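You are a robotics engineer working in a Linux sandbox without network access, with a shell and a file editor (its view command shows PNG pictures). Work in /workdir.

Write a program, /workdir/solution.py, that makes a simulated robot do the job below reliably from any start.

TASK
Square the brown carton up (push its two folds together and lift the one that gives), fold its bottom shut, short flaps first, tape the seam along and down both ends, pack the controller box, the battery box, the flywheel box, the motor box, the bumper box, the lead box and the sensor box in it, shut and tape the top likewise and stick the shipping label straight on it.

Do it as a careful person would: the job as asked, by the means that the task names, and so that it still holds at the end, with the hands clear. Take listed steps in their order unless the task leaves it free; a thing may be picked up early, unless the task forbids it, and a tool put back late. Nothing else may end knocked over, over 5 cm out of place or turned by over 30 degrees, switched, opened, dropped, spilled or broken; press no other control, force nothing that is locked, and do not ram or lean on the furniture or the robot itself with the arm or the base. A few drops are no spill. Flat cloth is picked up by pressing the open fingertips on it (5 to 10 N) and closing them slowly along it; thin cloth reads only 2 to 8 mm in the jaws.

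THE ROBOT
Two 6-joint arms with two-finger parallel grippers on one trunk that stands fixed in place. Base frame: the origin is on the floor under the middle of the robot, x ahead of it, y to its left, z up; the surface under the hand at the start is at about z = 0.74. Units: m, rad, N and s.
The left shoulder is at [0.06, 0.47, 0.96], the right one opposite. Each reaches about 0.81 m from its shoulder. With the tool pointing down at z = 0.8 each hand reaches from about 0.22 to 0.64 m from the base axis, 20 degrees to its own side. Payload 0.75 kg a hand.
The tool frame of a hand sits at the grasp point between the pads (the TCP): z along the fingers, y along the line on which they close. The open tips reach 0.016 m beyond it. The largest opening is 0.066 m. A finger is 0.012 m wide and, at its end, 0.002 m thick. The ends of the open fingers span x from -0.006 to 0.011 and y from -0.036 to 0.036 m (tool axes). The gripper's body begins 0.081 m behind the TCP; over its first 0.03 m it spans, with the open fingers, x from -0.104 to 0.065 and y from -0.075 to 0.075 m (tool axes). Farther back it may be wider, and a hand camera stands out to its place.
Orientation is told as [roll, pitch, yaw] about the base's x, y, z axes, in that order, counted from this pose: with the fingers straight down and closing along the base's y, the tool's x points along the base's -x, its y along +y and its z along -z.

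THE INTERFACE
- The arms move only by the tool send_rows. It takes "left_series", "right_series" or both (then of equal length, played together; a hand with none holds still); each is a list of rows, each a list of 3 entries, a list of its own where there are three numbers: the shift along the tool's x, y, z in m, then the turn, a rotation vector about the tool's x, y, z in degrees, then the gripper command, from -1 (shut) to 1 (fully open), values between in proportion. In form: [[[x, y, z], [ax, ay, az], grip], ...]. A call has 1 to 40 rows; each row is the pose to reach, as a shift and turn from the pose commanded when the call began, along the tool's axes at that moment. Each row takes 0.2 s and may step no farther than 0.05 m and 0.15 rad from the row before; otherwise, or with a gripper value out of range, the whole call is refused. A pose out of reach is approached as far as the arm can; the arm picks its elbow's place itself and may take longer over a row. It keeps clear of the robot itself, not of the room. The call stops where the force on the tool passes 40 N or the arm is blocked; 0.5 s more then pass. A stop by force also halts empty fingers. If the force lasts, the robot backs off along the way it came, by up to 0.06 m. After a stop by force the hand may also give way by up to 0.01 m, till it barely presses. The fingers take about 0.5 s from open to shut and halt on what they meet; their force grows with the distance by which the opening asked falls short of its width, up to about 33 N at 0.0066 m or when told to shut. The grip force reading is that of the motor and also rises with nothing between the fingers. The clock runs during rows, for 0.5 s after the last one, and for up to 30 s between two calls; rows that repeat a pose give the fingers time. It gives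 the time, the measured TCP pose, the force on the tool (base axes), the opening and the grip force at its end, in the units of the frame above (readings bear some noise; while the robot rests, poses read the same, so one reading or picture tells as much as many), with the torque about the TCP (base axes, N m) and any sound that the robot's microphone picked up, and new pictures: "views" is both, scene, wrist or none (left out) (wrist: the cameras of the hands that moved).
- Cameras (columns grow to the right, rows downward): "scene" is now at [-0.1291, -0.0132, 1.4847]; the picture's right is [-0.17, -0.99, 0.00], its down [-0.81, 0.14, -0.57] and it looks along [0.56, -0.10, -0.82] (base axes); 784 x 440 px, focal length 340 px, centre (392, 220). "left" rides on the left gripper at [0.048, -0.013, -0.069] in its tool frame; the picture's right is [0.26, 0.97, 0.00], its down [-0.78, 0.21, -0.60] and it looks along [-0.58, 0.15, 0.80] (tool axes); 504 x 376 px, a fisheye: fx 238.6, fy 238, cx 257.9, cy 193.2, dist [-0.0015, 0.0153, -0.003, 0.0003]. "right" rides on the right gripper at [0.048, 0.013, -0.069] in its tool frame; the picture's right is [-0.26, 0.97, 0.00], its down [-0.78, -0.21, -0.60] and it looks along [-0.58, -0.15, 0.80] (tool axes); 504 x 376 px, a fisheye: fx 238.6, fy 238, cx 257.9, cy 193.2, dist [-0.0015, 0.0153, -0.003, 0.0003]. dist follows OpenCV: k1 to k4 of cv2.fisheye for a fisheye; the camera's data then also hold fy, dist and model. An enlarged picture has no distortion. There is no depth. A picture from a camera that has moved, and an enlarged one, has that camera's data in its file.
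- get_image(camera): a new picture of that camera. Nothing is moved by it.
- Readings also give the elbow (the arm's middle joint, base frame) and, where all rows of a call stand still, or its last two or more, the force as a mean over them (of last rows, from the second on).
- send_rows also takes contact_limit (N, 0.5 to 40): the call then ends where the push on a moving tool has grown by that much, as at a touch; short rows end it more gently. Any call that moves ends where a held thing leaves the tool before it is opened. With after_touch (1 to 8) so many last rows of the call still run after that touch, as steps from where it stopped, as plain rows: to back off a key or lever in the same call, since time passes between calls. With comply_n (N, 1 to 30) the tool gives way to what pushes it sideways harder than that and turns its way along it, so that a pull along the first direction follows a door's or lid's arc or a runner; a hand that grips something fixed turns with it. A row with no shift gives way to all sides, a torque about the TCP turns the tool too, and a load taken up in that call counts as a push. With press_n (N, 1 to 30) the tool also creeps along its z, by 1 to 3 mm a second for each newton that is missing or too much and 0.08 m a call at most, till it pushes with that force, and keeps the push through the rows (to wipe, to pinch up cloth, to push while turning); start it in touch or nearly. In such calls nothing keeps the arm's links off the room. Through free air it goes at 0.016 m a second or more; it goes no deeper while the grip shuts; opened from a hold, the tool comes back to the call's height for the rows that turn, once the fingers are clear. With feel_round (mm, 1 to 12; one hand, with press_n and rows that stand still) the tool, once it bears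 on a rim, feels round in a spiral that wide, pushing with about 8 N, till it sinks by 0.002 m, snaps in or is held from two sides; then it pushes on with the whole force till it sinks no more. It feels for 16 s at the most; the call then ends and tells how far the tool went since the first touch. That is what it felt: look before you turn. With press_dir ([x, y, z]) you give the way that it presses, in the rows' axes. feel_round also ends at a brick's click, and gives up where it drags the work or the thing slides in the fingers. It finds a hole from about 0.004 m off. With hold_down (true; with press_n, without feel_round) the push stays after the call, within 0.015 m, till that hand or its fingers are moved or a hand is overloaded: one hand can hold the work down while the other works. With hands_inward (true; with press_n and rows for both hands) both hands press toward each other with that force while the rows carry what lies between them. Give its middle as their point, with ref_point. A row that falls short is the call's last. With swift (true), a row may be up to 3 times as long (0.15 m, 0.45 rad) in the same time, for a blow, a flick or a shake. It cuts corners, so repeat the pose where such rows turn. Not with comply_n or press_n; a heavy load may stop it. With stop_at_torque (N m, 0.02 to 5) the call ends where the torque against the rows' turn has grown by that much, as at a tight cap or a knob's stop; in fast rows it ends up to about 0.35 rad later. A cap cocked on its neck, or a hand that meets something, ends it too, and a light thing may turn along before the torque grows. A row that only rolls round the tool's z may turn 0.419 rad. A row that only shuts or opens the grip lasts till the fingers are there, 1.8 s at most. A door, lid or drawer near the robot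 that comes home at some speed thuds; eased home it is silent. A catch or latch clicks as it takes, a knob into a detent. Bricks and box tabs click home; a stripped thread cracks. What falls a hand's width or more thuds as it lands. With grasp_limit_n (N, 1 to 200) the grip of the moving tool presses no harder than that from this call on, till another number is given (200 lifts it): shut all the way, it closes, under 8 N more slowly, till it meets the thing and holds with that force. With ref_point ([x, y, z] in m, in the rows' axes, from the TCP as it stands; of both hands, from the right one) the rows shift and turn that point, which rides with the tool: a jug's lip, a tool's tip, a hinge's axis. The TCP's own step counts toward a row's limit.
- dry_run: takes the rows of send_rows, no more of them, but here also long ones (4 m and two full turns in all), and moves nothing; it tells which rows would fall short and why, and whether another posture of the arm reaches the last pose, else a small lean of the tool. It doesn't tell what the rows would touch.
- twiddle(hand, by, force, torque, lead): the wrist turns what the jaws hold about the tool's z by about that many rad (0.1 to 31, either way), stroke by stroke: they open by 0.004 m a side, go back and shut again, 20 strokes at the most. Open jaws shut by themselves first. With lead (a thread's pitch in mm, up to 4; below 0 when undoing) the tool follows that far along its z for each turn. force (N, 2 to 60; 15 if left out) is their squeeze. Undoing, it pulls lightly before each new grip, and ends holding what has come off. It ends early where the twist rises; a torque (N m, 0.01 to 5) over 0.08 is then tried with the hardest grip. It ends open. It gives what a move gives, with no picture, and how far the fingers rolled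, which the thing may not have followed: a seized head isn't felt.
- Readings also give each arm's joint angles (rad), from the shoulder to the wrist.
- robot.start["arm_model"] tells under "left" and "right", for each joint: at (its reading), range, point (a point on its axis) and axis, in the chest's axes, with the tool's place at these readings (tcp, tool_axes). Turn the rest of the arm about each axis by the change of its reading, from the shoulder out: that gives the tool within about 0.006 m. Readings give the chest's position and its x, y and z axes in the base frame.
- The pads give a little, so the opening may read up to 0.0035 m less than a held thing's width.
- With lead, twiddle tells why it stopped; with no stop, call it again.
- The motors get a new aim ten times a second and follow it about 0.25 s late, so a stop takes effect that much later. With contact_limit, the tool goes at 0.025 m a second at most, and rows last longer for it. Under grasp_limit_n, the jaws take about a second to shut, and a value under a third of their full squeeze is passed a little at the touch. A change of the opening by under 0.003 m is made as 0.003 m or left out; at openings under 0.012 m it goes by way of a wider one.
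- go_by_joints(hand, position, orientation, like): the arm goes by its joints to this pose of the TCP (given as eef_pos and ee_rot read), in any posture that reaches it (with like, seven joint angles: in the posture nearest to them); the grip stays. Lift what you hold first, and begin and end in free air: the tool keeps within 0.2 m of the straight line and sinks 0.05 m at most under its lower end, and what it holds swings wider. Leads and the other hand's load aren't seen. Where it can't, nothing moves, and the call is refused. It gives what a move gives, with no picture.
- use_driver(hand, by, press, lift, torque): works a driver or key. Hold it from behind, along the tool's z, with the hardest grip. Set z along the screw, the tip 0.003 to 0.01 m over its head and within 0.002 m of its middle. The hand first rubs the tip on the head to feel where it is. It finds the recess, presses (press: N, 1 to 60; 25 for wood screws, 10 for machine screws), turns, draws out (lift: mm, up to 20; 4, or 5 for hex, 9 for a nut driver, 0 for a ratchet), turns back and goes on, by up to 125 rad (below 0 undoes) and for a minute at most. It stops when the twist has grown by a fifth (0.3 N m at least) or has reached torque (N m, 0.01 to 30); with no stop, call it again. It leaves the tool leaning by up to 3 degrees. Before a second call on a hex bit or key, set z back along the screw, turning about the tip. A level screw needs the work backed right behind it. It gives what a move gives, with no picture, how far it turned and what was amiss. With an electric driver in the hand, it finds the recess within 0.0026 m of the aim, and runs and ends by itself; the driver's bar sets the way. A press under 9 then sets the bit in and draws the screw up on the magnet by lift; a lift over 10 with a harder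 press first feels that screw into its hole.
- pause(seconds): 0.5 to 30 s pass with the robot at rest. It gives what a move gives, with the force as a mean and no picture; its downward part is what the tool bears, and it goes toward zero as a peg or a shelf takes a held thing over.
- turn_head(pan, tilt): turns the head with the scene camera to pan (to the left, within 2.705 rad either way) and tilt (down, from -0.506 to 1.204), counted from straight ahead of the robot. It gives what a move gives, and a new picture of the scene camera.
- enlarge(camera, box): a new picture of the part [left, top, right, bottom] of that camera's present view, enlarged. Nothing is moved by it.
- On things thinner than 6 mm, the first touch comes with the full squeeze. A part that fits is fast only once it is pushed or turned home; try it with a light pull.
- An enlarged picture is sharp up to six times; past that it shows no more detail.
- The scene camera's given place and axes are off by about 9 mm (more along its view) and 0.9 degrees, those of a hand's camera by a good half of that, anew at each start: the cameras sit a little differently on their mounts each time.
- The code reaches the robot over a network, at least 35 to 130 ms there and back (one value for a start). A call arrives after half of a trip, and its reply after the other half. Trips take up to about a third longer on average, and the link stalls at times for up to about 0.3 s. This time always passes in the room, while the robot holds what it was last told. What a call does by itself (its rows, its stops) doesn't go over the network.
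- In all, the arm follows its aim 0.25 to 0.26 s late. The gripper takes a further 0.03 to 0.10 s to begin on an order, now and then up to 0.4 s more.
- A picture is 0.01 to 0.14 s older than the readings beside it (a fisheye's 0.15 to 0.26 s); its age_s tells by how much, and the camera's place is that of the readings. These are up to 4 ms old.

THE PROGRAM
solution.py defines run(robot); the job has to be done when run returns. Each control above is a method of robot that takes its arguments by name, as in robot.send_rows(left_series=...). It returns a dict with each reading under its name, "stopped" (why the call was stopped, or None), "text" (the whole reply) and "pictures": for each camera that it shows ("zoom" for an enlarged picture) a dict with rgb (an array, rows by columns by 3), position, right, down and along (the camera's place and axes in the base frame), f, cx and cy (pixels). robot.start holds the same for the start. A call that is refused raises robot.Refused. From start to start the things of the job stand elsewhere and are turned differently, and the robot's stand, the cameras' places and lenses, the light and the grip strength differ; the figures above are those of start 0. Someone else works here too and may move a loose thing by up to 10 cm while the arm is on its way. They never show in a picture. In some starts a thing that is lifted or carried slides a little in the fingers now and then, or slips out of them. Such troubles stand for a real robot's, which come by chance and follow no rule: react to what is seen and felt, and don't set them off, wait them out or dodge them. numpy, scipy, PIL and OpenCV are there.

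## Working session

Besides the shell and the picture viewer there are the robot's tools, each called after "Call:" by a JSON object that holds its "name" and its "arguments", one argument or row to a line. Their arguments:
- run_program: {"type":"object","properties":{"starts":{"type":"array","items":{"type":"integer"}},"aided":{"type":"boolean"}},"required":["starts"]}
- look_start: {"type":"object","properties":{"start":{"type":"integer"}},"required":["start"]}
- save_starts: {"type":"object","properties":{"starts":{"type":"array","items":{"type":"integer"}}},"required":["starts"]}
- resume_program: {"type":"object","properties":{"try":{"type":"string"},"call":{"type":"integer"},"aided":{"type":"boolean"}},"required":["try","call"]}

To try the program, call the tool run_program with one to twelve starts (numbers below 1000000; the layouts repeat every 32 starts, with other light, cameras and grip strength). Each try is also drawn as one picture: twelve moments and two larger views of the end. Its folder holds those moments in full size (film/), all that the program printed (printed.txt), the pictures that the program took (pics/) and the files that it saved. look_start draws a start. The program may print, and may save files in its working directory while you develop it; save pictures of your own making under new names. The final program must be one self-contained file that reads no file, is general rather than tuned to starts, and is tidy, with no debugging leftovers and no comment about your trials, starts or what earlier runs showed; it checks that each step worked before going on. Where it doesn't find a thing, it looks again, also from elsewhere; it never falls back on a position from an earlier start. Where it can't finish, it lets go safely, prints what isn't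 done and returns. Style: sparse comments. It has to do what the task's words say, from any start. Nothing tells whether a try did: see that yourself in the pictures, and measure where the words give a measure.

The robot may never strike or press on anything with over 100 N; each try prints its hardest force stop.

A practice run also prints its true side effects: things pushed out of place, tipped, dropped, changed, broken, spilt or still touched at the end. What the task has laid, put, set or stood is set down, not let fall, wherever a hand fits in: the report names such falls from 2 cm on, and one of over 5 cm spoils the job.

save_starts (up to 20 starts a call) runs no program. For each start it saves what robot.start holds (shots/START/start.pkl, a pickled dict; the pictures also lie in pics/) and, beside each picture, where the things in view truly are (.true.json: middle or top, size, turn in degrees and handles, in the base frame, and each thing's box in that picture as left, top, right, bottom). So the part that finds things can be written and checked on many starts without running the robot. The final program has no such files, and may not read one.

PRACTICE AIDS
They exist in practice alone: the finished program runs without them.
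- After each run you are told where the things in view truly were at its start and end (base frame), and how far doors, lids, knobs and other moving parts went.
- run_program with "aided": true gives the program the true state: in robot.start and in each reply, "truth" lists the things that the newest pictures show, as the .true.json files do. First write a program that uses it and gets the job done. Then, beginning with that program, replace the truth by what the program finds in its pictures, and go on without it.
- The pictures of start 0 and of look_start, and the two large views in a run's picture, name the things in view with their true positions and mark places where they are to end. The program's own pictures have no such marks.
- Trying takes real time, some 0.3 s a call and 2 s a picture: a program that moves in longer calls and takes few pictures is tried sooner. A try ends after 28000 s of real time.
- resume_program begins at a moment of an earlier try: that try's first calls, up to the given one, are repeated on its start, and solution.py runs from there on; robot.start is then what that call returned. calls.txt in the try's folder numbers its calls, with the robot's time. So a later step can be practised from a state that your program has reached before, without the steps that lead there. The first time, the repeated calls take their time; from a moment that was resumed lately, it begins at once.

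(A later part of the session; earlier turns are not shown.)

Call:
{"name": "run_program", "arguments": {
  "starts": [26,27,28,29,30,31,45,46,65,67]
}}

```text
start 26: the program ran to its end; ended at 1601 s after 778 calls; force stops 0; side effects: none; picture: runs/122_start26/film.png
truly, at the start (base frame, m): brown carton middle [0.354, 0.021, 0.742], turned -85.0 degrees; controller box middle [0.487, 0.222, 0.752], turned -86.0 degrees; brown carton inside top [0.31, 0.017, 0.828], turned -85.0 degrees; battery box middle [0.536, 0.445, 0.756], turned 109.0 degrees; flywheel box middle [0.588, -0.041, 0.75], turned -57.0 degrees; motor box middle [0.334, 0.335, 0.759], turned 46.0 degrees; bumper box middle [0.353, 0.248, 0.754], turned -108.0 degrees; lead box middle [0.587, 0.11, 0.753], turned 27.0 degrees; sensor box middle [0.611, 0.297, 0.751], turned -77.0 degrees; shipping label middle [0.73, -0.216, 0.815], turned -94.0 degrees; brown carton back wall middle [0.368, -0.149, 0.752], turned to 178.0 degrees (shut 90.0, open 0.0); brown carton left wall middle [0.351, 0.056, 0.749], turned to 2.0 degrees (shut 90.0, open 0.0); brown carton back bottom flap middle [0.274, -0.156, 0.752], turned to 0.0 degrees (shut 90.0, open 0.0); brown carton front bottom flap middle [0.261, 0.013, 0.742], turned to 0.0 degrees (shut 90.0, open 0.0); brown carton back top flap middle [0.461, -0.141, 0.752], turned to 0.0 degrees (shut 90.0, open 0.0); brown carton left bottom flap middle [0.262, 0.048, 0.749], turned to 0.0 degrees (shut 90.0, open 0.0)
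truly, at the end (base frame, m): brown carton middle [0.287, -0.047, 0.792], turned 121.0 degrees; battery box middle [0.4, -0.062, 0.787], turned 121.0 degrees; flywheel box middle [0.327, 0.433, 0.75], turned 0.0 degrees; motor box middle [0.334, 0.335, 0.759], turned 46.0 degrees; bumper box middle [0.324, 0.524, 0.754], turned -179.0 degrees; lead box middle [0.43, 0.437, 0.753], turned -179.0 degrees; sensor box middle [0.611, 0.297, 0.751], turned -77.0 degrees; shipping label middle [0.73, -0.216, 0.815], turned -94.0 degrees; red tape gun middle [0.49, -0.337, 0.769], turned 19.0 degrees
truly, parts that move: brown carton back wall turns from 90 (shut) to 0 (open) degrees: 178 at the start, 45 to 178 on the way, 88 at the end; brown carton left wall turns from 90 (shut) to 0 (open) degrees: 2 at the start, 2 to 96.5 on the way, 92 at the end; brown carton back bottom flap turns from 90 (shut) to 0 (open) degrees: 0 at the start, 0 to 90.4 on the way, 90.1 at the end; brown carton front bottom flap turns from 90 (shut) to 0 (open) degrees: 0 at the start, -0.4 to 90.4 on the way, 90.2 at the end; brown carton back top flap turns from 90 (shut) to 0 (open) degrees: 0 at the start, -1.3 to 0 on the way, -1.3 at the end; brown carton left bottom flap turns from 90 (shut) to 0 (open) degrees: 0 at the start, -0.2 to 154.1 on the way, 89.9 at the end; brown carton left top flap turns from 90 (shut) to 0 (open) degrees: 0 at the start, -0.3 to 0 on the way, -0.2 at the end; brown carton front top flap turns from 90 (shut) to 0 (open) degrees: 0 at the start, 0 to 1.2 on the way, 0.1 at the end
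Trouble: the flywheel box cannot be packed.
Trouble: the flywheel box cannot be packed.
Trouble: the flywheel box cannot be packed.
Not done: packing the boxes, shutting and taping its top, turning it round, taping the other end, sticking the label on, pressing it down.

start 27: the program ran to its end; ended at 2164 s after 1109 calls; force stops 0; side effects: none; picture: runs/122_start27/film.png
truly, at the start (base frame, m): brown carton middle [0.355, -0.084, 0.742], turned -77.0 degrees; controller box middle [0.325, 0.167, 0.752], turned 179.0 degrees; brown carton inside top [0.312, -0.094, 0.828], turned -77.0 degrees; battery box middle [0.429, 0.226, 0.756], turned 13.0 degrees; flywheel box middle [0.571, 0.002, 0.75], turned -104.0 degrees; motor box middle [0.373, 0.308, 0.759], turned 87.0 degrees; bumper box middle [0.541, 0.116, 0.754], turned -10.0 degrees; lead box middle [0.585, -0.143, 0.753], turned 87.0 degrees; sensor box middle [0.561, 0.243, 0.751], turned 36.0 degrees; shipping label middle [0.666, -0.418, 0.815], turned -70.0 degrees; brown carton left wall middle [0.347, -0.049, 0.749], turned to 2.0 degrees (shut 90.0, open 0.0); brown carton left top flap middle [0.435, -0.029, 0.749], turned to 0.0 degrees (shut 90.0, open 0.0); brown carton front bottom flap middle [0.264, -0.105, 0.742], turned to 0.0 degrees (shut 90.0, open 0.0); brown carton left bottom flap middle [0.26, -0.07, 0.749], turned to 0.0 degrees (shut 90.0, open 0.0); brown carton back wall middle [0.394, -0.249, 0.752], turned to 178.0 degrees (shut 90.0, open 0.0); brown carton back bottom flap middle [0.303, -0.27, 0.752], turned to 0.0 degrees (shut 90.0, open 0.0)
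truly, at the end (base frame, m): brown carton middle [0.456, 0.006, 0.792], turned -63.0 degrees; controller box middle [0.341, 0.037, 0.759], turned -61.0 degrees; brown carton inside top [0.379, -0.034, 0.748], turned -63.0 degrees; battery box middle [0.343, 0.032, 0.787], turned 117.0 degrees; flywheel box middle [0.377, -0.033, 0.753], turned -153.0 degrees; motor box middle [0.38, -0.032, 0.782], turned -150.0 degrees; bumper box middle [0.409, -0.094, 0.761], turned 116.0 degrees; lead box middle [0.413, -0.101, 0.788], turned -63.0 degrees; sensor box middle [0.379, -0.034, 0.812], turned -152.0 degrees; shipping label middle [0.415, -0.013, 0.845], turned 27.0 degrees; red tape gun middle [0.41, -0.467, 0.769], turned 3.0 degrees
truly, parts that move: brown carton left wall turns from 90 (shut) to 0 (open) degrees: 2 at the start, 2 to 96.1 on the way, 91.9 at the end; brown carton left top flap turns from 90 (shut) to 0 (open) degrees: 0 at the start, -0.2 to 102.1 on the way, 89.9 at the end; brown carton front bottom flap turns from 90 (shut) to 0 (open) degrees: 0 at the start, -1.1 to 90.4 on the way, 90 at the end; brown carton left bottom flap turns from 90 (shut) to 0 (open) degrees: 0 at the start, -0.9 to 154.2 on the way, 89.7 at the end; brown carton back wall turns from 90 (shut) to 0 (open) degrees: 178 at the start, 45 to 178 on the way, 88.1 at the end; brown carton back bottom flap turns from 90 (shut) to 0 (open) degrees: 0 at the start, -1.5 to 90.4 on the way, 90 at the end; brown carton front top flap turns from 90 (shut) to 0 (open) degrees: 0 at the start, -0.5 to 90.3 on the way, 90.2 at the end; brown carton back top flap turns from 90 (shut) to 0 (open) degrees: 0 at the start, -0.2 to 90.3 on the way, 89.9 at the end
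The carton is packed, taped and labelled.

start 28: the program ran to its end; ended at 2169 s after 1070 calls; force stops 0; side effects: none; picture: runs/122_start28/film.png
truly, at the start (base frame, m): brown carton middle [0.369, -0.042, 0.742], turned -84.0 degrees; controller box middle [0.64, 0.081, 0.752], turned -69.0 degrees; brown carton inside top [0.325, -0.046, 0.828], turned -84.0 degrees; battery box middle [0.514, 0.128, 0.756], turned 137.0 degrees; flywheel box middle [0.413, 0.227, 0.75], turned 33.0 degrees; motor box middle [0.465, 0.354, 0.759], turned -173.0 degrees; bumper box middle [0.569, 0.286, 0.754], turned 107.0 degrees; lead box middle [0.586, -0.096, 0.753], turned -88.0 degrees; sensor box middle [0.299, 0.215, 0.751], turned -72.0 degrees; shipping label middle [0.705, -0.376, 0.815], turned -85.0 degrees; brown carton back wall middle [0.388, -0.21, 0.752], turned to 178.0 degrees (shut 90.0, open 0.0); brown carton back bottom flap middle [0.295, -0.221, 0.752], turned to 0.0 degrees (shut 90.0, open 0.0); brown carton front bottom flap middle [0.276, -0.052, 0.742], turned to 0.0 degrees (shut 90.0, open 0.0); brown carton left wall middle [0.366, -0.007, 0.749], turned to 2.0 degrees (shut 90.0, open 0.0); brown carton left bottom flap middle [0.276, -0.017, 0.749], turned to 0.0 degrees (shut 90.0, open 0.0); brown carton back top flap middle [0.481, -0.2, 0.752], turned to 0.0 degrees (shut 90.0, open 0.0)
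truly, at the end (base frame, m): brown carton middle [0.455, 0.003, 0.792], turned -64.0 degrees; controller box middle [0.339, 0.037, 0.759], turned 116.0 degrees; brown carton inside top [0.377, -0.035, 0.748], turned -64.0 degrees; battery box middle [0.339, 0.032, 0.787], turned 117.0 degrees; flywheel box middle [0.375, -0.04, 0.753], turned -154.0 degrees; motor box middle [0.376, -0.037, 0.782], turned -64.0 degrees; bumper box middle [0.407, -0.101, 0.761], turned 115.0 degrees; lead box middle [0.408, -0.104, 0.788], turned 116.0 degrees; sensor box middle [0.375, -0.035, 0.812], turned 26.0 degrees; shipping label middle [0.705, -0.376, 0.815], turned -85.0 degrees; red tape gun middle [0.442, -0.436, 0.769], turned 12.0 degrees
truly, parts that move: brown carton back wall turns from 90 (shut) to 0 (open) degrees: 178 at the start, 45 to 178 on the way, 88.1 at the end; brown carton back bottom flap turns from 90 (shut) to 0 (open) degrees: 0 at the start, -0.1 to 90.4 on the way, 90 at the end; brown carton front bottom flap turns from 90 (shut) to 0 (open) degrees: 0 at the start, 0 to 90.4 on the way, 90 at the end; brown carton left wall turns from 90 (shut) to 0 (open) degrees: 2 at the start, 2 to 135 on the way, 91.9 at the end; brown carton left bottom flap turns from 90 (shut) to 0 (open) degrees: 0 at the start, -0.4 to 153.6 on the way, 89.8 at the end; brown carton back top flap turns from 90 (shut) to 0 (open) degrees: 0 at the start, 0 to 90.3 on the way, 90.2 at the end; brown carton left top flap turns from 90 (shut) to 0 (open) degrees: 0 at the start, -1.4 to 100 on the way, 90 at the end; brown carton front top flap turns from 90 (shut) to 0 (open) degrees: 0 at the start, -0.1 to 90.3 on the way, 90.2 at the end
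Trouble: the right hand finds no posture for its work.
Trouble: the right hand finds no posture for its work.
Trouble: the right hand finds no posture for its work.
Not done: sticking the label on, pressing it down.

start 29: the program ran to its end; ended at 1082 s after 506 calls; force stops 0; side effects: none; picture: runs/122_start29/film.png
truly, at the start (base frame, m): brown carton middle [0.39, 0.072, 0.742], turned -91.0 degrees; controller box middle [0.445, 0.28, 0.752], turned 17.0 degrees; brown carton inside top [0.346, 0.072, 0.828], turned -91.0 degrees; battery box middle [0.325, 0.366, 0.756], turned 116.0 degrees; flywheel box middle [0.602, 0.137, 0.75], turned 10.0 degrees; motor box middle [0.284, 0.25, 0.759], turned -170.0 degrees; bumper box middle [0.635, 0.327, 0.754], turned 57.0 degrees; lead box middle [0.578, -0.069, 0.753], turned -67.0 degrees; sensor box middle [0.449, 0.404, 0.751], turned 156.0 degrees; shipping label middle [0.708, -0.23, 0.815], turned -106.0 degrees; brown carton back wall middle [0.387, -0.098, 0.752], turned to 178.0 degrees (shut 90.0, open 0.0); brown carton back bottom flap middle [0.293, -0.097, 0.752], turned to 0.0 degrees (shut 90.0, open 0.0); brown carton back top flap middle [0.481, -0.1, 0.752], turned to 0.0 degrees (shut 90.0, open 0.0); brown carton front bottom flap middle [0.296, 0.073, 0.742], turned to 0.0 degrees (shut 90.0, open 0.0); brown carton left bottom flap middle [0.301, 0.108, 0.749], turned to 0.0 degrees (shut 90.0, open 0.0); brown carton left wall middle [0.391, 0.107, 0.749], turned to 2.0 degrees (shut 90.0, open 0.0)
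truly, at the end (base frame, m): brown carton middle [0.299, -0.047, 0.792], turned 121.0 degrees; controller box middle [0.414, -0.063, 0.759], turned -58.0 degrees; brown carton inside top [0.373, -0.002, 0.748], turned 121.0 degrees; battery box middle [0.414, -0.068, 0.787], turned 121.0 degrees; flywheel box middle [0.602, 0.137, 0.75], turned 10.0 degrees; motor box middle [0.284, 0.25, 0.759], turned -170.0 degrees; bumper box middle [0.635, 0.327, 0.754], turned 57.0 degrees; lead box middle [0.333, 0.526, 0.753], turned 180.0 degrees; sensor box middle [0.449, 0.404, 0.751], turned 156.0 degrees; shipping label middle [0.708, -0.23, 0.815], turned -106.0 degrees; red tape gun middle [0.466, -0.387, 0.769], turned 19.0 degrees
truly, parts that move: brown carton back wall turns from 90 (shut) to 0 (open) degrees: 178 at the start, 45 to 178 on the way, 88.1 at the end; brown carton back bottom flap turns from 90 (shut) to 0 (open) degrees: 0 at the start, -0.4 to 90.4 on the way, 90.1 at the end; brown carton back top flap turns from 90 (shut) to 0 (open) degrees: 0 at the start, 0 to 0.1 on the way, 0.1 at the end; brown carton front bottom flap turns from 90 (shut) to 0 (open) degrees: 0 at the start, -0.8 to 90.4 on the way, 90.2 at the end; brown carton left bottom flap turns from 90 (shut) to 0 (open) degrees: 0 at the start, -1 to 153.7 on the way, 89.9 at the end; brown carton left wall turns from 90 (shut) to 0 (open) degrees: 2 at the start, 2 to 93.8 on the way, 91.9 at the end; brown carton left top flap turns from 90 (shut) to 0 (open) degrees: 0 at the start, -0.6 to 0 on the way, -0.5 at the end; brown carton front top flap turns from 90 (shut) to 0 (open) degrees: 0 at the start, -0.1 to 1.3 on the way, -0.1 at the end
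Trouble: the flywheel box is out of reach.
Trouble: the flywheel box is out of reach.
Trouble: the flywheel box is out of reach.
Not done: packing the boxes, shutting and taping its top, turning it round, taping the other end, sticking the label on, pressing it down.

start 30: the program ran to its end; ended at 2188 s after 1154 calls; force stops 0; side effects: none; picture: runs/122_start30/film.png
truly, at the start (base frame, m): brown carton middle [0.378, -0.008, 0.742], turned -75.0 degrees; controller box middle [0.397, 0.246, 0.752], turned 104.0 degrees; brown carton inside top [0.335, -0.019, 0.828], turned -75.0 degrees; battery box middle [0.302, 0.368, 0.756], turned -69.0 degrees; flywheel box middle [0.518, 0.182, 0.75], turned 3.0 degrees; motor box middle [0.63, 0.084, 0.759], turned -172.0 degrees; bumper box middle [0.625, 0.194, 0.754], turned -87.0 degrees; lead box middle [0.596, -0.044, 0.753], turned 35.0 degrees; sensor box middle [0.517, 0.337, 0.751], turned 160.0 degrees; shipping label middle [0.67, -0.338, 0.815], turned -108.0 degrees; brown carton left top flap middle [0.456, 0.05, 0.749], turned to 0.0 degrees (shut 90.0, open 0.0); brown carton left wall middle [0.369, 0.026, 0.749], turned to 2.0 degrees (shut 90.0, open 0.0); brown carton front top flap middle [0.469, 0.017, 0.742], turned to 0.0 degrees (shut 90.0, open 0.0); brown carton left bottom flap middle [0.282, 0.003, 0.749], turned to 0.0 degrees (shut 90.0, open 0.0); brown carton front bottom flap middle [0.288, -0.032, 0.742], turned to 0.0 degrees (shut 90.0, open 0.0); brown carton back bottom flap middle [0.332, -0.196, 0.752], turned to 0.0 degrees (shut 90.0, open 0.0)
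truly, at the end (base frame, m): brown carton middle [0.447, 0.008, 0.792], turned -64.0 degrees; controller box middle [0.335, 0.036, 0.759], turned -64.0 degrees; brown carton inside top [0.369, -0.03, 0.748], turned -64.0 degrees; battery box middle [0.336, 0.033, 0.787], turned 117.0 degrees; flywheel box middle [0.371, -0.035, 0.753], turned 117.0 degrees; motor box middle [0.371, -0.035, 0.782], turned -62.0 degrees; bumper box middle [0.403, -0.097, 0.761], turned -64.0 degrees; lead box middle [0.403, -0.099, 0.788], turned -64.0 degrees; sensor box middle [0.371, -0.035, 0.812], turned -153.0 degrees; shipping label middle [0.67, -0.338, 0.815], turned -108.0 degrees; red tape gun middle [0.405, -0.364, 0.769], turned 7.0 degrees
truly, parts that move: brown carton left top flap turns from 90 (shut) to 0 (open) degrees: 0 at the start, -1.1 to 105.8 on the way, 90 at the end; brown carton left wall turns from 90 (shut) to 0 (open) degrees: 2 at the start, 2 to 94.1 on the way, 90 at the end; brown carton front top flap turns from 90 (shut) to 0 (open) degrees: 0 at the start, -0.5 to 90.3 on the way, 90.2 at the end; brown carton left bottom flap turns from 90 (shut) to 0 (open) degrees: 0 at the start, -1.2 to 153.7 on the way, 89.8 at the end; brown carton front bottom flap turns from 90 (shut) to 0 (open) degrees: 0 at the start, -0.1 to 90.5 on the way, 90 at the end; brown carton back bottom flap turns from 90 (shut) to 0 (open) degrees: 0 at the start, -0.5 to 90.5 on the way, 90 at the end; brown carton back wall turns from 90 (shut) to 0 (open) degrees: 178 at the start, 45 to 178 on the way, 90 at the end; brown carton back top flap turns from 90 (shut) to 0 (open) degrees: 0 at the start, -1 to 90.3 on the way, 90.2 at the end
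Trouble: the label cannot be taken off its feeder.
Trouble: the label cannot be taken off its feeder.
Trouble: the label cannot be taken off its feeder.
Not done: sticking the label on, pressing it down.

start 31: the program ran to its end; ended at 315 s after 136 calls; force stops 0; side effects: none; picture: runs/122_start31/film.png
truly, at the start (base frame, m): brown carton middle [0.436, 0.087, 0.742], turned -87.0 degrees; controller box middle [0.411, 0.301, 0.752], turned -19.0 degrees; brown carton inside top [0.391, 0.085, 0.828], turned -87.0 degrees; battery box middle [0.343, 0.427, 0.756], turned -164.0 degrees; flywheel box middle [0.581, 0.361, 0.75], turned -9.0 degrees; motor box middle [0.315, 0.278, 0.759], turned 2.0 degrees; bumper box middle [0.619, 0.232, 0.754], turned 150.0 degrees; lead box middle [0.636, 0.078, 0.753], turned -40.0 degrees; sensor box middle [0.464, 0.411, 0.751], turned -108.0 degrees; shipping label middle [0.657, -0.202, 0.815], turned -76.0 degrees; brown carton back bottom flap middle [0.35, -0.088, 0.752], turned to 0.0 degrees (shut 90.0, open 0.0); brown carton back wall middle [0.444, -0.083, 0.752], turned to 178.0 degrees (shut 90.0, open 0.0); brown carton front bottom flap middle [0.342, 0.082, 0.742], turned to 0.0 degrees (shut 90.0, open 0.0); brown carton left bottom flap middle [0.344, 0.117, 0.749], turned to 0.0 degrees (shut 90.0, open 0.0); brown carton left wall middle [0.434, 0.122, 0.749], turned to 2.0 degrees (shut 90.0, open 0.0); brown carton back top flap middle [0.538, -0.078, 0.752], turned to 0.0 degrees (shut 90.0, open 0.0)
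truly, at the end (base frame, m): brown carton middle [0.397, 0.101, 0.742], turned -92.0 degrees; controller box middle [0.346, 0.569, 0.752], turned 180.0 degrees; brown carton inside top [0.352, 0.103, 0.828], turned -92.0 degrees; battery box middle [0.343, 0.427, 0.756], turned -164.0 degrees; flywheel box middle [0.581, 0.361, 0.75], turned -9.0 degrees; motor box middle [0.444, 0.569, 0.759], turned 91.0 degrees; bumper box middle [0.619, 0.232, 0.754], turned 150.0 degrees; lead box middle [0.636, 0.078, 0.753], turned -40.0 degrees; sensor box middle [0.464, 0.411, 0.751], turned -108.0 degrees; shipping label middle [0.657, -0.202, 0.815], turned -76.0 degrees; red tape gun middle [0.416, -0.3, 0.769], turned 1.0 degrees
truly, parts that move: brown carton back bottom flap turns from 90 (shut) to 0 (open) degrees: 0 at the start, 0 to 0 on the way, 0 at the end; brown carton back wall turns from 90 (shut) to 0 (open) degrees: 178 at the start, 178 to 178 on the way, 178 at the end; brown carton front bottom flap turns from 90 (shut) to 0 (open) degrees: 0 at the start, 0 to 0 on the way, 0 at the end; brown carton left bottom flap turns from 90 (shut) to 0 (open) degrees: 0 at the start, 0 to 0 on the way, 0 at the end; brown carton left wall turns from 90 (shut) to 0 (open) degrees: 2 at the start, 2 to 2 on the way, 2 at the end; brown carton back top flap turns from 90 (shut) to 0 (open) degrees: 0 at the start, 0 to 0 on the way, 0 at the end; brown carton left top flap turns from 90 (shut) to 0 (open) degrees: 0 at the start, 0 to 0 on the way, -0 at the end; brown carton front top flap turns from 90 (shut) to 0 (open) degrees: 0 at the start, 0 to 0 on the way, 0 at the end
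Trouble: the two hands find no posture for their work.
Trouble: the two hands find no posture for their work.
Trouble: the two hands find no posture for their work.
Not done: squaring the carton, standing it up, shutting and taping its bottom, turning it round, taping the other end, laying it down, standing it upright, packing the boxes, shutting and taping its top, turning it round, taping the other end, sticking the label on, pressing it down.

start 45: the program ran to its end; ended at 1978 s after 979 calls; force stops 0; side effects: none; picture: runs/122_start45/film.png
truly, at the start (base frame, m): brown carton middle [0.412, -0.016, 0.742], turned -92.0 degrees; controller box middle [0.492, 0.285, 0.752], turned -52.0 degrees; brown carton inside top [0.367, -0.015, 0.828], turned -92.0 degrees; battery box middle [0.52, 0.401, 0.756], turned 84.0 degrees; flywheel box middle [0.668, 0.292, 0.75], turned -14.0 degrees; motor box middle [0.326, 0.254, 0.759], turned 17.0 degrees; bumper box middle [0.553, 0.158, 0.754], turned 18.0 degrees; lead box middle [0.659, 0.194, 0.753], turned 79.0 degrees; sensor box middle [0.359, 0.386, 0.751], turned 63.0 degrees; shipping label middle [0.741, -0.263, 0.815], turned -118.0 degrees; brown carton back bottom flap middle [0.312, -0.183, 0.752], turned to 0.0 degrees (shut 90.0, open 0.0); brown carton back wall middle [0.406, -0.186, 0.752], turned to 178.0 degrees (shut 90.0, open 0.0); brown carton front bottom flap middle [0.318, -0.013, 0.742], turned to 0.0 degrees (shut 90.0, open 0.0); brown carton left bottom flap middle [0.323, 0.022, 0.749], turned to 0.0 degrees (shut 90.0, open 0.0); brown carton left wall middle [0.413, 0.019, 0.749], turned to 2.0 degrees (shut 90.0, open 0.0); brown carton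 back top flap middle [0.499, -0.19, 0.752], turned to 0.0 degrees (shut 90.0, open 0.0)
truly, at the end (base frame, m): brown carton middle [0.485, 0.005, 0.792], turned -64.0 degrees; controller box middle [0.372, 0.037, 0.759], turned 116.0 degrees; brown carton inside top [0.407, -0.033, 0.748], turned -64.0 degrees; battery box middle [0.374, 0.033, 0.787], turned 116.0 degrees; flywheel box middle [0.407, -0.034, 0.753], turned 116.0 degrees; motor box middle [0.406, -0.035, 0.782], turned -153.0 degrees; bumper box middle [0.438, -0.097, 0.761], turned 117.0 degrees; lead box middle [0.446, -0.096, 0.788], turned -62.0 degrees; sensor box middle [0.405, -0.035, 0.812], turned -153.0 degrees; shipping label middle [0.436, -0.013, 0.845], turned 26.0 degrees; red tape gun middle [0.494, -0.44, 0.769], turned -9.0 degrees
truly, parts that move: brown carton back bottom flap turns from 90 (shut) to 0 (open) degrees: 0 at the start, -0.5 to 90.4 on the way, 90 at the end; brown carton back wall turns from 90 (shut) to 0 (open) degrees: 178 at the start, 45 to 178 on the way, 88.2 at the end; brown carton front bottom flap turns from 90 (shut) to 0 (open) degrees: 0 at the start, -0.6 to 90.4 on the way, 90 at the end; brown carton left bottom flap turns from 90 (shut) to 0 (open) degrees: 0 at the start, -0.6 to 151.8 on the way, 89.7 at the end; brown carton left wall turns from 90 (shut) to 0 (open) degrees: 2 at the start, 2 to 94.2 on the way, 91.8 at the end; brown carton back top flap turns from 90 (shut) to 0 (open) degrees: 0 at the start, -0.8 to 90.3 on the way, 89.9 at the end; brown carton left top flap turns from 90 (shut) to 0 (open) degrees: 0 at the start, -0.9 to 103.4 on the way, 89.9 at the end; brown carton front top flap turns from 90 (shut) to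 0 (open) degrees: 0 at the start, -1.2 to 90.3 on the way, 90.2 at the end
The carton is packed, taped and labelled.

start 46: the program ran to its end; ended at 2063 s after 1046 calls; force stops 0; side effects: none; picture: runs/122_start46/film.png
truly, at the start (base frame, m): brown carton middle [0.344, -0.066, 0.742], turned -82.0 degrees; controller box middle [0.47, 0.224, 0.752], turned 98.0 degrees; brown carton inside top [0.3, -0.072, 0.828], turned -82.0 degrees; battery box middle [0.416, 0.322, 0.756], turned -162.0 degrees; flywheel box middle [0.523, 0.024, 0.75], turned 83.0 degrees; motor box middle [0.339, 0.158, 0.759], turned 9.0 degrees; bumper box middle [0.587, 0.307, 0.754], turned -113.0 degrees; lead box middle [0.552, 0.134, 0.753], turned -170.0 degrees; sensor box middle [0.289, 0.304, 0.751], turned -79.0 degrees; shipping label middle [0.734, -0.302, 0.815], turned -80.0 degrees; brown carton back wall middle [0.367, -0.234, 0.752], turned to 178.0 degrees (shut 90.0, open 0.0); brown carton left wall middle [0.339, -0.031, 0.749], turned to 2.0 degrees (shut 90.0, open 0.0); brown carton front bottom flap middle [0.251, -0.078, 0.742], turned to 0.0 degrees (shut 90.0, open 0.0); brown carton back bottom flap middle [0.274, -0.247, 0.752], turned to 0.0 degrees (shut 90.0, open 0.0); brown carton left bottom flap middle [0.25, -0.043, 0.749], turned to 0.0 degrees (shut 90.0, open 0.0); brown carton front top flap middle [0.437, -0.053, 0.742], turned to 0.0 degrees (shut 90.0, open 0.0)
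truly, at the end (base frame, m): brown carton middle [0.451, 0.006, 0.792], turned -65.0 degrees; controller box middle [0.338, 0.035, 0.759], turned 116.0 degrees; brown carton inside top [0.372, -0.031, 0.748], turned -65.0 degrees; battery box middle [0.344, 0.037, 0.787], turned -66.0 degrees; flywheel box middle [0.372, -0.029, 0.753], turned 25.0 degrees; motor box middle [0.371, -0.03, 0.782], turned 115.0 degrees; bumper box middle [0.402, -0.099, 0.761], turned 114.0 degrees; lead box middle [0.403, -0.097, 0.788], turned -65.0 degrees; sensor box middle [0.372, -0.034, 0.812], turned -155.0 degrees; shipping label middle [0.409, -0.01, 0.845], turned 24.0 degrees; red tape gun middle [0.442, -0.505, 0.769], turned 25.0 degrees
truly, parts that move: brown carton back wall turns from 90 (shut) to 0 (open) degrees: 178 at the start, 45 to 178 on the way, 88 at the end; brown carton left wall turns from 90 (shut) to 0 (open) degrees: 2 at the start, 2 to 96.8 on the way, 92 at the end; brown carton front bottom flap turns from 90 (shut) to 0 (open) degrees: 0 at the start, -0.1 to 90.4 on the way, 90 at the end; brown carton back bottom flap turns from 90 (shut) to 0 (open) degrees: 0 at the start, -0.8 to 90.4 on the way, 90 at the end; brown carton left bottom flap turns from 90 (shut) to 0 (open) degrees: 0 at the start, -1 to 153.2 on the way, 89.7 at the end; brown carton front top flap turns from 90 (shut) to 0 (open) degrees: 0 at the start, -0.6 to 90.3 on the way, 90.1 at the end; brown carton left top flap turns from 90 (shut) to 0 (open) degrees: 0 at the start, -0.3 to 109.2 on the way, 89.9 at the end; brown carton back top flap turns from 90 (shut) to 0 (open) degrees: 0 at the start, -1.1 to 90.3 on the way, 89.9 at the end
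The carton is packed, taped and labelled.

start 65: the program ran to its end; ended at 2110 s after 1030 calls; force stops 0; side effects: none; picture: runs/122_start65/film.png
truly, at the start (base frame, m): brown carton middle [0.417, -0.105, 0.742], turned -90.0 degrees; controller box middle [0.465, 0.075, 0.752], turned -106.0 degrees; brown carton inside top [0.372, -0.105, 0.828], turned -90.0 degrees; battery box middle [0.331, 0.24, 0.756], turned 174.0 degrees; flywheel box middle [0.632, -0.171, 0.75], turned 14.0 degrees; motor box middle [0.287, 0.041, 0.759], turned -163.0 degrees; bumper box middle [0.338, 0.142, 0.754], turned -97.0 degrees; lead box middle [0.565, 0.105, 0.753], turned 107.0 degrees; sensor box middle [0.627, 0.19, 0.751], turned 164.0 degrees; shipping label middle [0.673, -0.392, 0.815], turned -104.0 degrees; brown carton back bottom flap middle [0.323, -0.275, 0.752], turned to 0.0 degrees (shut 90.0, open 0.0); brown carton back wall middle [0.417, -0.275, 0.752], turned to 178.0 degrees (shut 90.0, open 0.0); brown carton front bottom flap middle [0.323, -0.105, 0.742], turned to 0.0 degrees (shut 90.0, open 0.0); brown carton left bottom flap middle [0.327, -0.07, 0.749], turned to 0.0 degrees (shut 90.0, open 0.0); brown carton back top flap middle [0.511, -0.275, 0.752], turned to 0.0 degrees (shut 90.0, open 0.0); brown carton left wall middle [0.417, -0.07, 0.749], turned to 2.0 degrees (shut 90.0, open 0.0)
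truly, at the end (base frame, m): brown carton middle [0.453, 0.011, 0.792], turned -64.0 degrees; controller box middle [0.341, 0.036, 0.759], turned 115.0 degrees; brown carton inside top [0.375, -0.027, 0.748], turned -64.0 degrees; battery box middle [0.34, 0.04, 0.787], turned -64.0 degrees; flywheel box middle [0.375, -0.03, 0.753], turned 25.0 degrees; motor box middle [0.374, -0.03, 0.782], turned -155.0 degrees; bumper box middle [0.405, -0.092, 0.761], turned -65.0 degrees; lead box middle [0.404, -0.092, 0.788], turned 114.0 degrees; sensor box middle [0.376, -0.029, 0.812], turned -153.0 degrees; shipping label middle [0.408, -0.005, 0.845], turned 25.0 degrees; red tape gun middle [0.45, -0.473, 0.769], turned 4.0 degrees
truly, parts that move: brown carton back bottom flap turns from 90 (shut) to 0 (open) degrees: 0 at the start, -0.9 to 90.4 on the way, 90 at the end; brown carton back wall turns from 90 (shut) to 0 (open) degrees: 178 at the start, 45 to 178 on the way, 88.1 at the end; brown carton front bottom flap turns from 90 (shut) to 0 (open) degrees: 0 at the start, -0.1 to 90.4 on the way, 90 at the end; brown carton left bottom flap turns from 90 (shut) to 0 (open) degrees: 0 at the start, -0.5 to 154 on the way, 89.7 at the end; brown carton back top flap turns from 90 (shut) to 0 (open) degrees: 0 at the start, -0.6 to 90.3 on the way, 89.9 at the end; brown carton left wall turns from 90 (shut) to 0 (open) degrees: 2 at the start, 2 to 95.5 on the way, 91.9 at the end; brown carton right bottom flap turns from 90 (shut) to 0 (open) degrees: -0 at the start, -0.8 to 154.4 on the way, 89.7 at the end; brown carton left top flap turns from 90 (shut) to 0 (open) degrees: 0 at the start, -0.1 to 103.1 on the way, 89.9 at the end
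The carton is packed, taped and labelled.

start 67: the program ran to its end; ended at 2075 s after 1026 calls; force stops 0; side effects: none; picture: runs/122_start67/film.png
truly, at the start (base frame, m): brown carton middle [0.489, -0.05, 0.742], turned -92.0 degrees; controller box middle [0.505, 0.13, 0.752], turned -101.0 degrees; brown carton inside top [0.444, -0.049, 0.828], turned -92.0 degrees; battery box middle [0.381, 0.266, 0.756], turned 0.0 degrees; flywheel box middle [0.304, 0.369, 0.75], turned 136.0 degrees; motor box middle [0.312, 0.184, 0.759], turned 14.0 degrees; bumper box middle [0.422, 0.351, 0.754], turned 41.0 degrees; lead box middle [0.595, 0.228, 0.753], turned -96.0 degrees; sensor box middle [0.404, 0.164, 0.751], turned 42.0 degrees; shipping label middle [0.668, -0.286, 0.815], turned -66.0 degrees; brown carton front bottom flap middle [0.395, -0.048, 0.742], turned to 0.0 degrees (shut 90.0, open 0.0); brown carton left bottom flap middle [0.4, -0.013, 0.749], turned to 0.0 degrees (shut 90.0, open 0.0); brown carton back bottom flap middle [0.39, -0.217, 0.752], turned to 0.0 degrees (shut 90.0, open 0.0); brown carton left wall middle [0.49, -0.015, 0.749], turned to 2.0 degrees (shut 90.0, open 0.0); brown carton back wall middle [0.484, -0.22, 0.752], turned to 178.0 degrees (shut 90.0, open 0.0); brown carton left top flap middle [0.58, -0.017, 0.749], turned to 0.0 degrees (shut 90.0, open 0.0)
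truly, at the end (base frame, m): brown carton middle [0.45, 0.004, 0.792], turned -65.0 degrees; controller box middle [0.341, 0.033, 0.759], turned -64.0 degrees; brown carton inside top [0.372, -0.034, 0.748], turned -65.0 degrees; battery box middle [0.34, 0.03, 0.787], turned 115.0 degrees; flywheel box middle [0.373, -0.035, 0.753], turned -155.0 degrees; motor box middle [0.375, -0.034, 0.782], turned 117.0 degrees; bumper box middle [0.404, -0.103, 0.761], turned 114.0 degrees; lead box middle [0.403, -0.101, 0.788], turned -64.0 degrees; sensor box middle [0.372, -0.036, 0.812], turned -155.0 degrees; shipping label middle [0.409, -0.01, 0.845], turned 25.0 degrees; red tape gun middle [0.434, -0.408, 0.769], turned 1.0 degrees
truly, parts that move: brown carton front bottom flap turns from 90 (shut) to 0 (open) degrees: 0 at the start, -0.3 to 90.4 on the way, 90 at the end; brown carton left bottom flap turns from 90 (shut) to 0 (open) degrees: 0 at the start, -1.2 to 153.6 on the way, 89.7 at the end; brown carton back bottom flap turns from 90 (shut) to 0 (open) degrees: 0 at the start, -0.4 to 90.4 on the way, 90 at the end; brown carton left wall turns from 90 (shut) to 0 (open) degrees: 2 at the start, 2 to 92.1 on the way, 91.8 at the end; brown carton back wall turns from 90 (shut) to 0 (open) degrees: 178 at the start, 45 to 178 on the way, 88.2 at the end; brown carton left top flap turns from 90 (shut) to 0 (open) degrees: 0 at the start, -1.2 to 102.8 on the way, 89.9 at the end; brown carton right bottom flap turns from 90 (shut) to 0 (open) degrees: -0 at the start, -2.9 to 154 on the way, 89.7 at the end; brown carton front top flap turns from 90 (shut) to 0 (open) degrees: 0 at the start, -2 to 90.3 on the way, 90.2 at the end
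The carton is packed, taped and labelled.
```

```bash
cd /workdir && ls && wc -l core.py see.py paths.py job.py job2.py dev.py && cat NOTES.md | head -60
```

```text
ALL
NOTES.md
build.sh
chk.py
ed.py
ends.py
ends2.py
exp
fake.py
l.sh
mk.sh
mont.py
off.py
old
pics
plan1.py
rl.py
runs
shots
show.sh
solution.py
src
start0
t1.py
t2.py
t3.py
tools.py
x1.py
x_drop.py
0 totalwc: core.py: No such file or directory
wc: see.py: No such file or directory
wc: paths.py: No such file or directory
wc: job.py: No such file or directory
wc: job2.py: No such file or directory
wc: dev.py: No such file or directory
```

```bash
cd /workdir && cat job.py
```

```text
cat: job.py: No such file or directory
```

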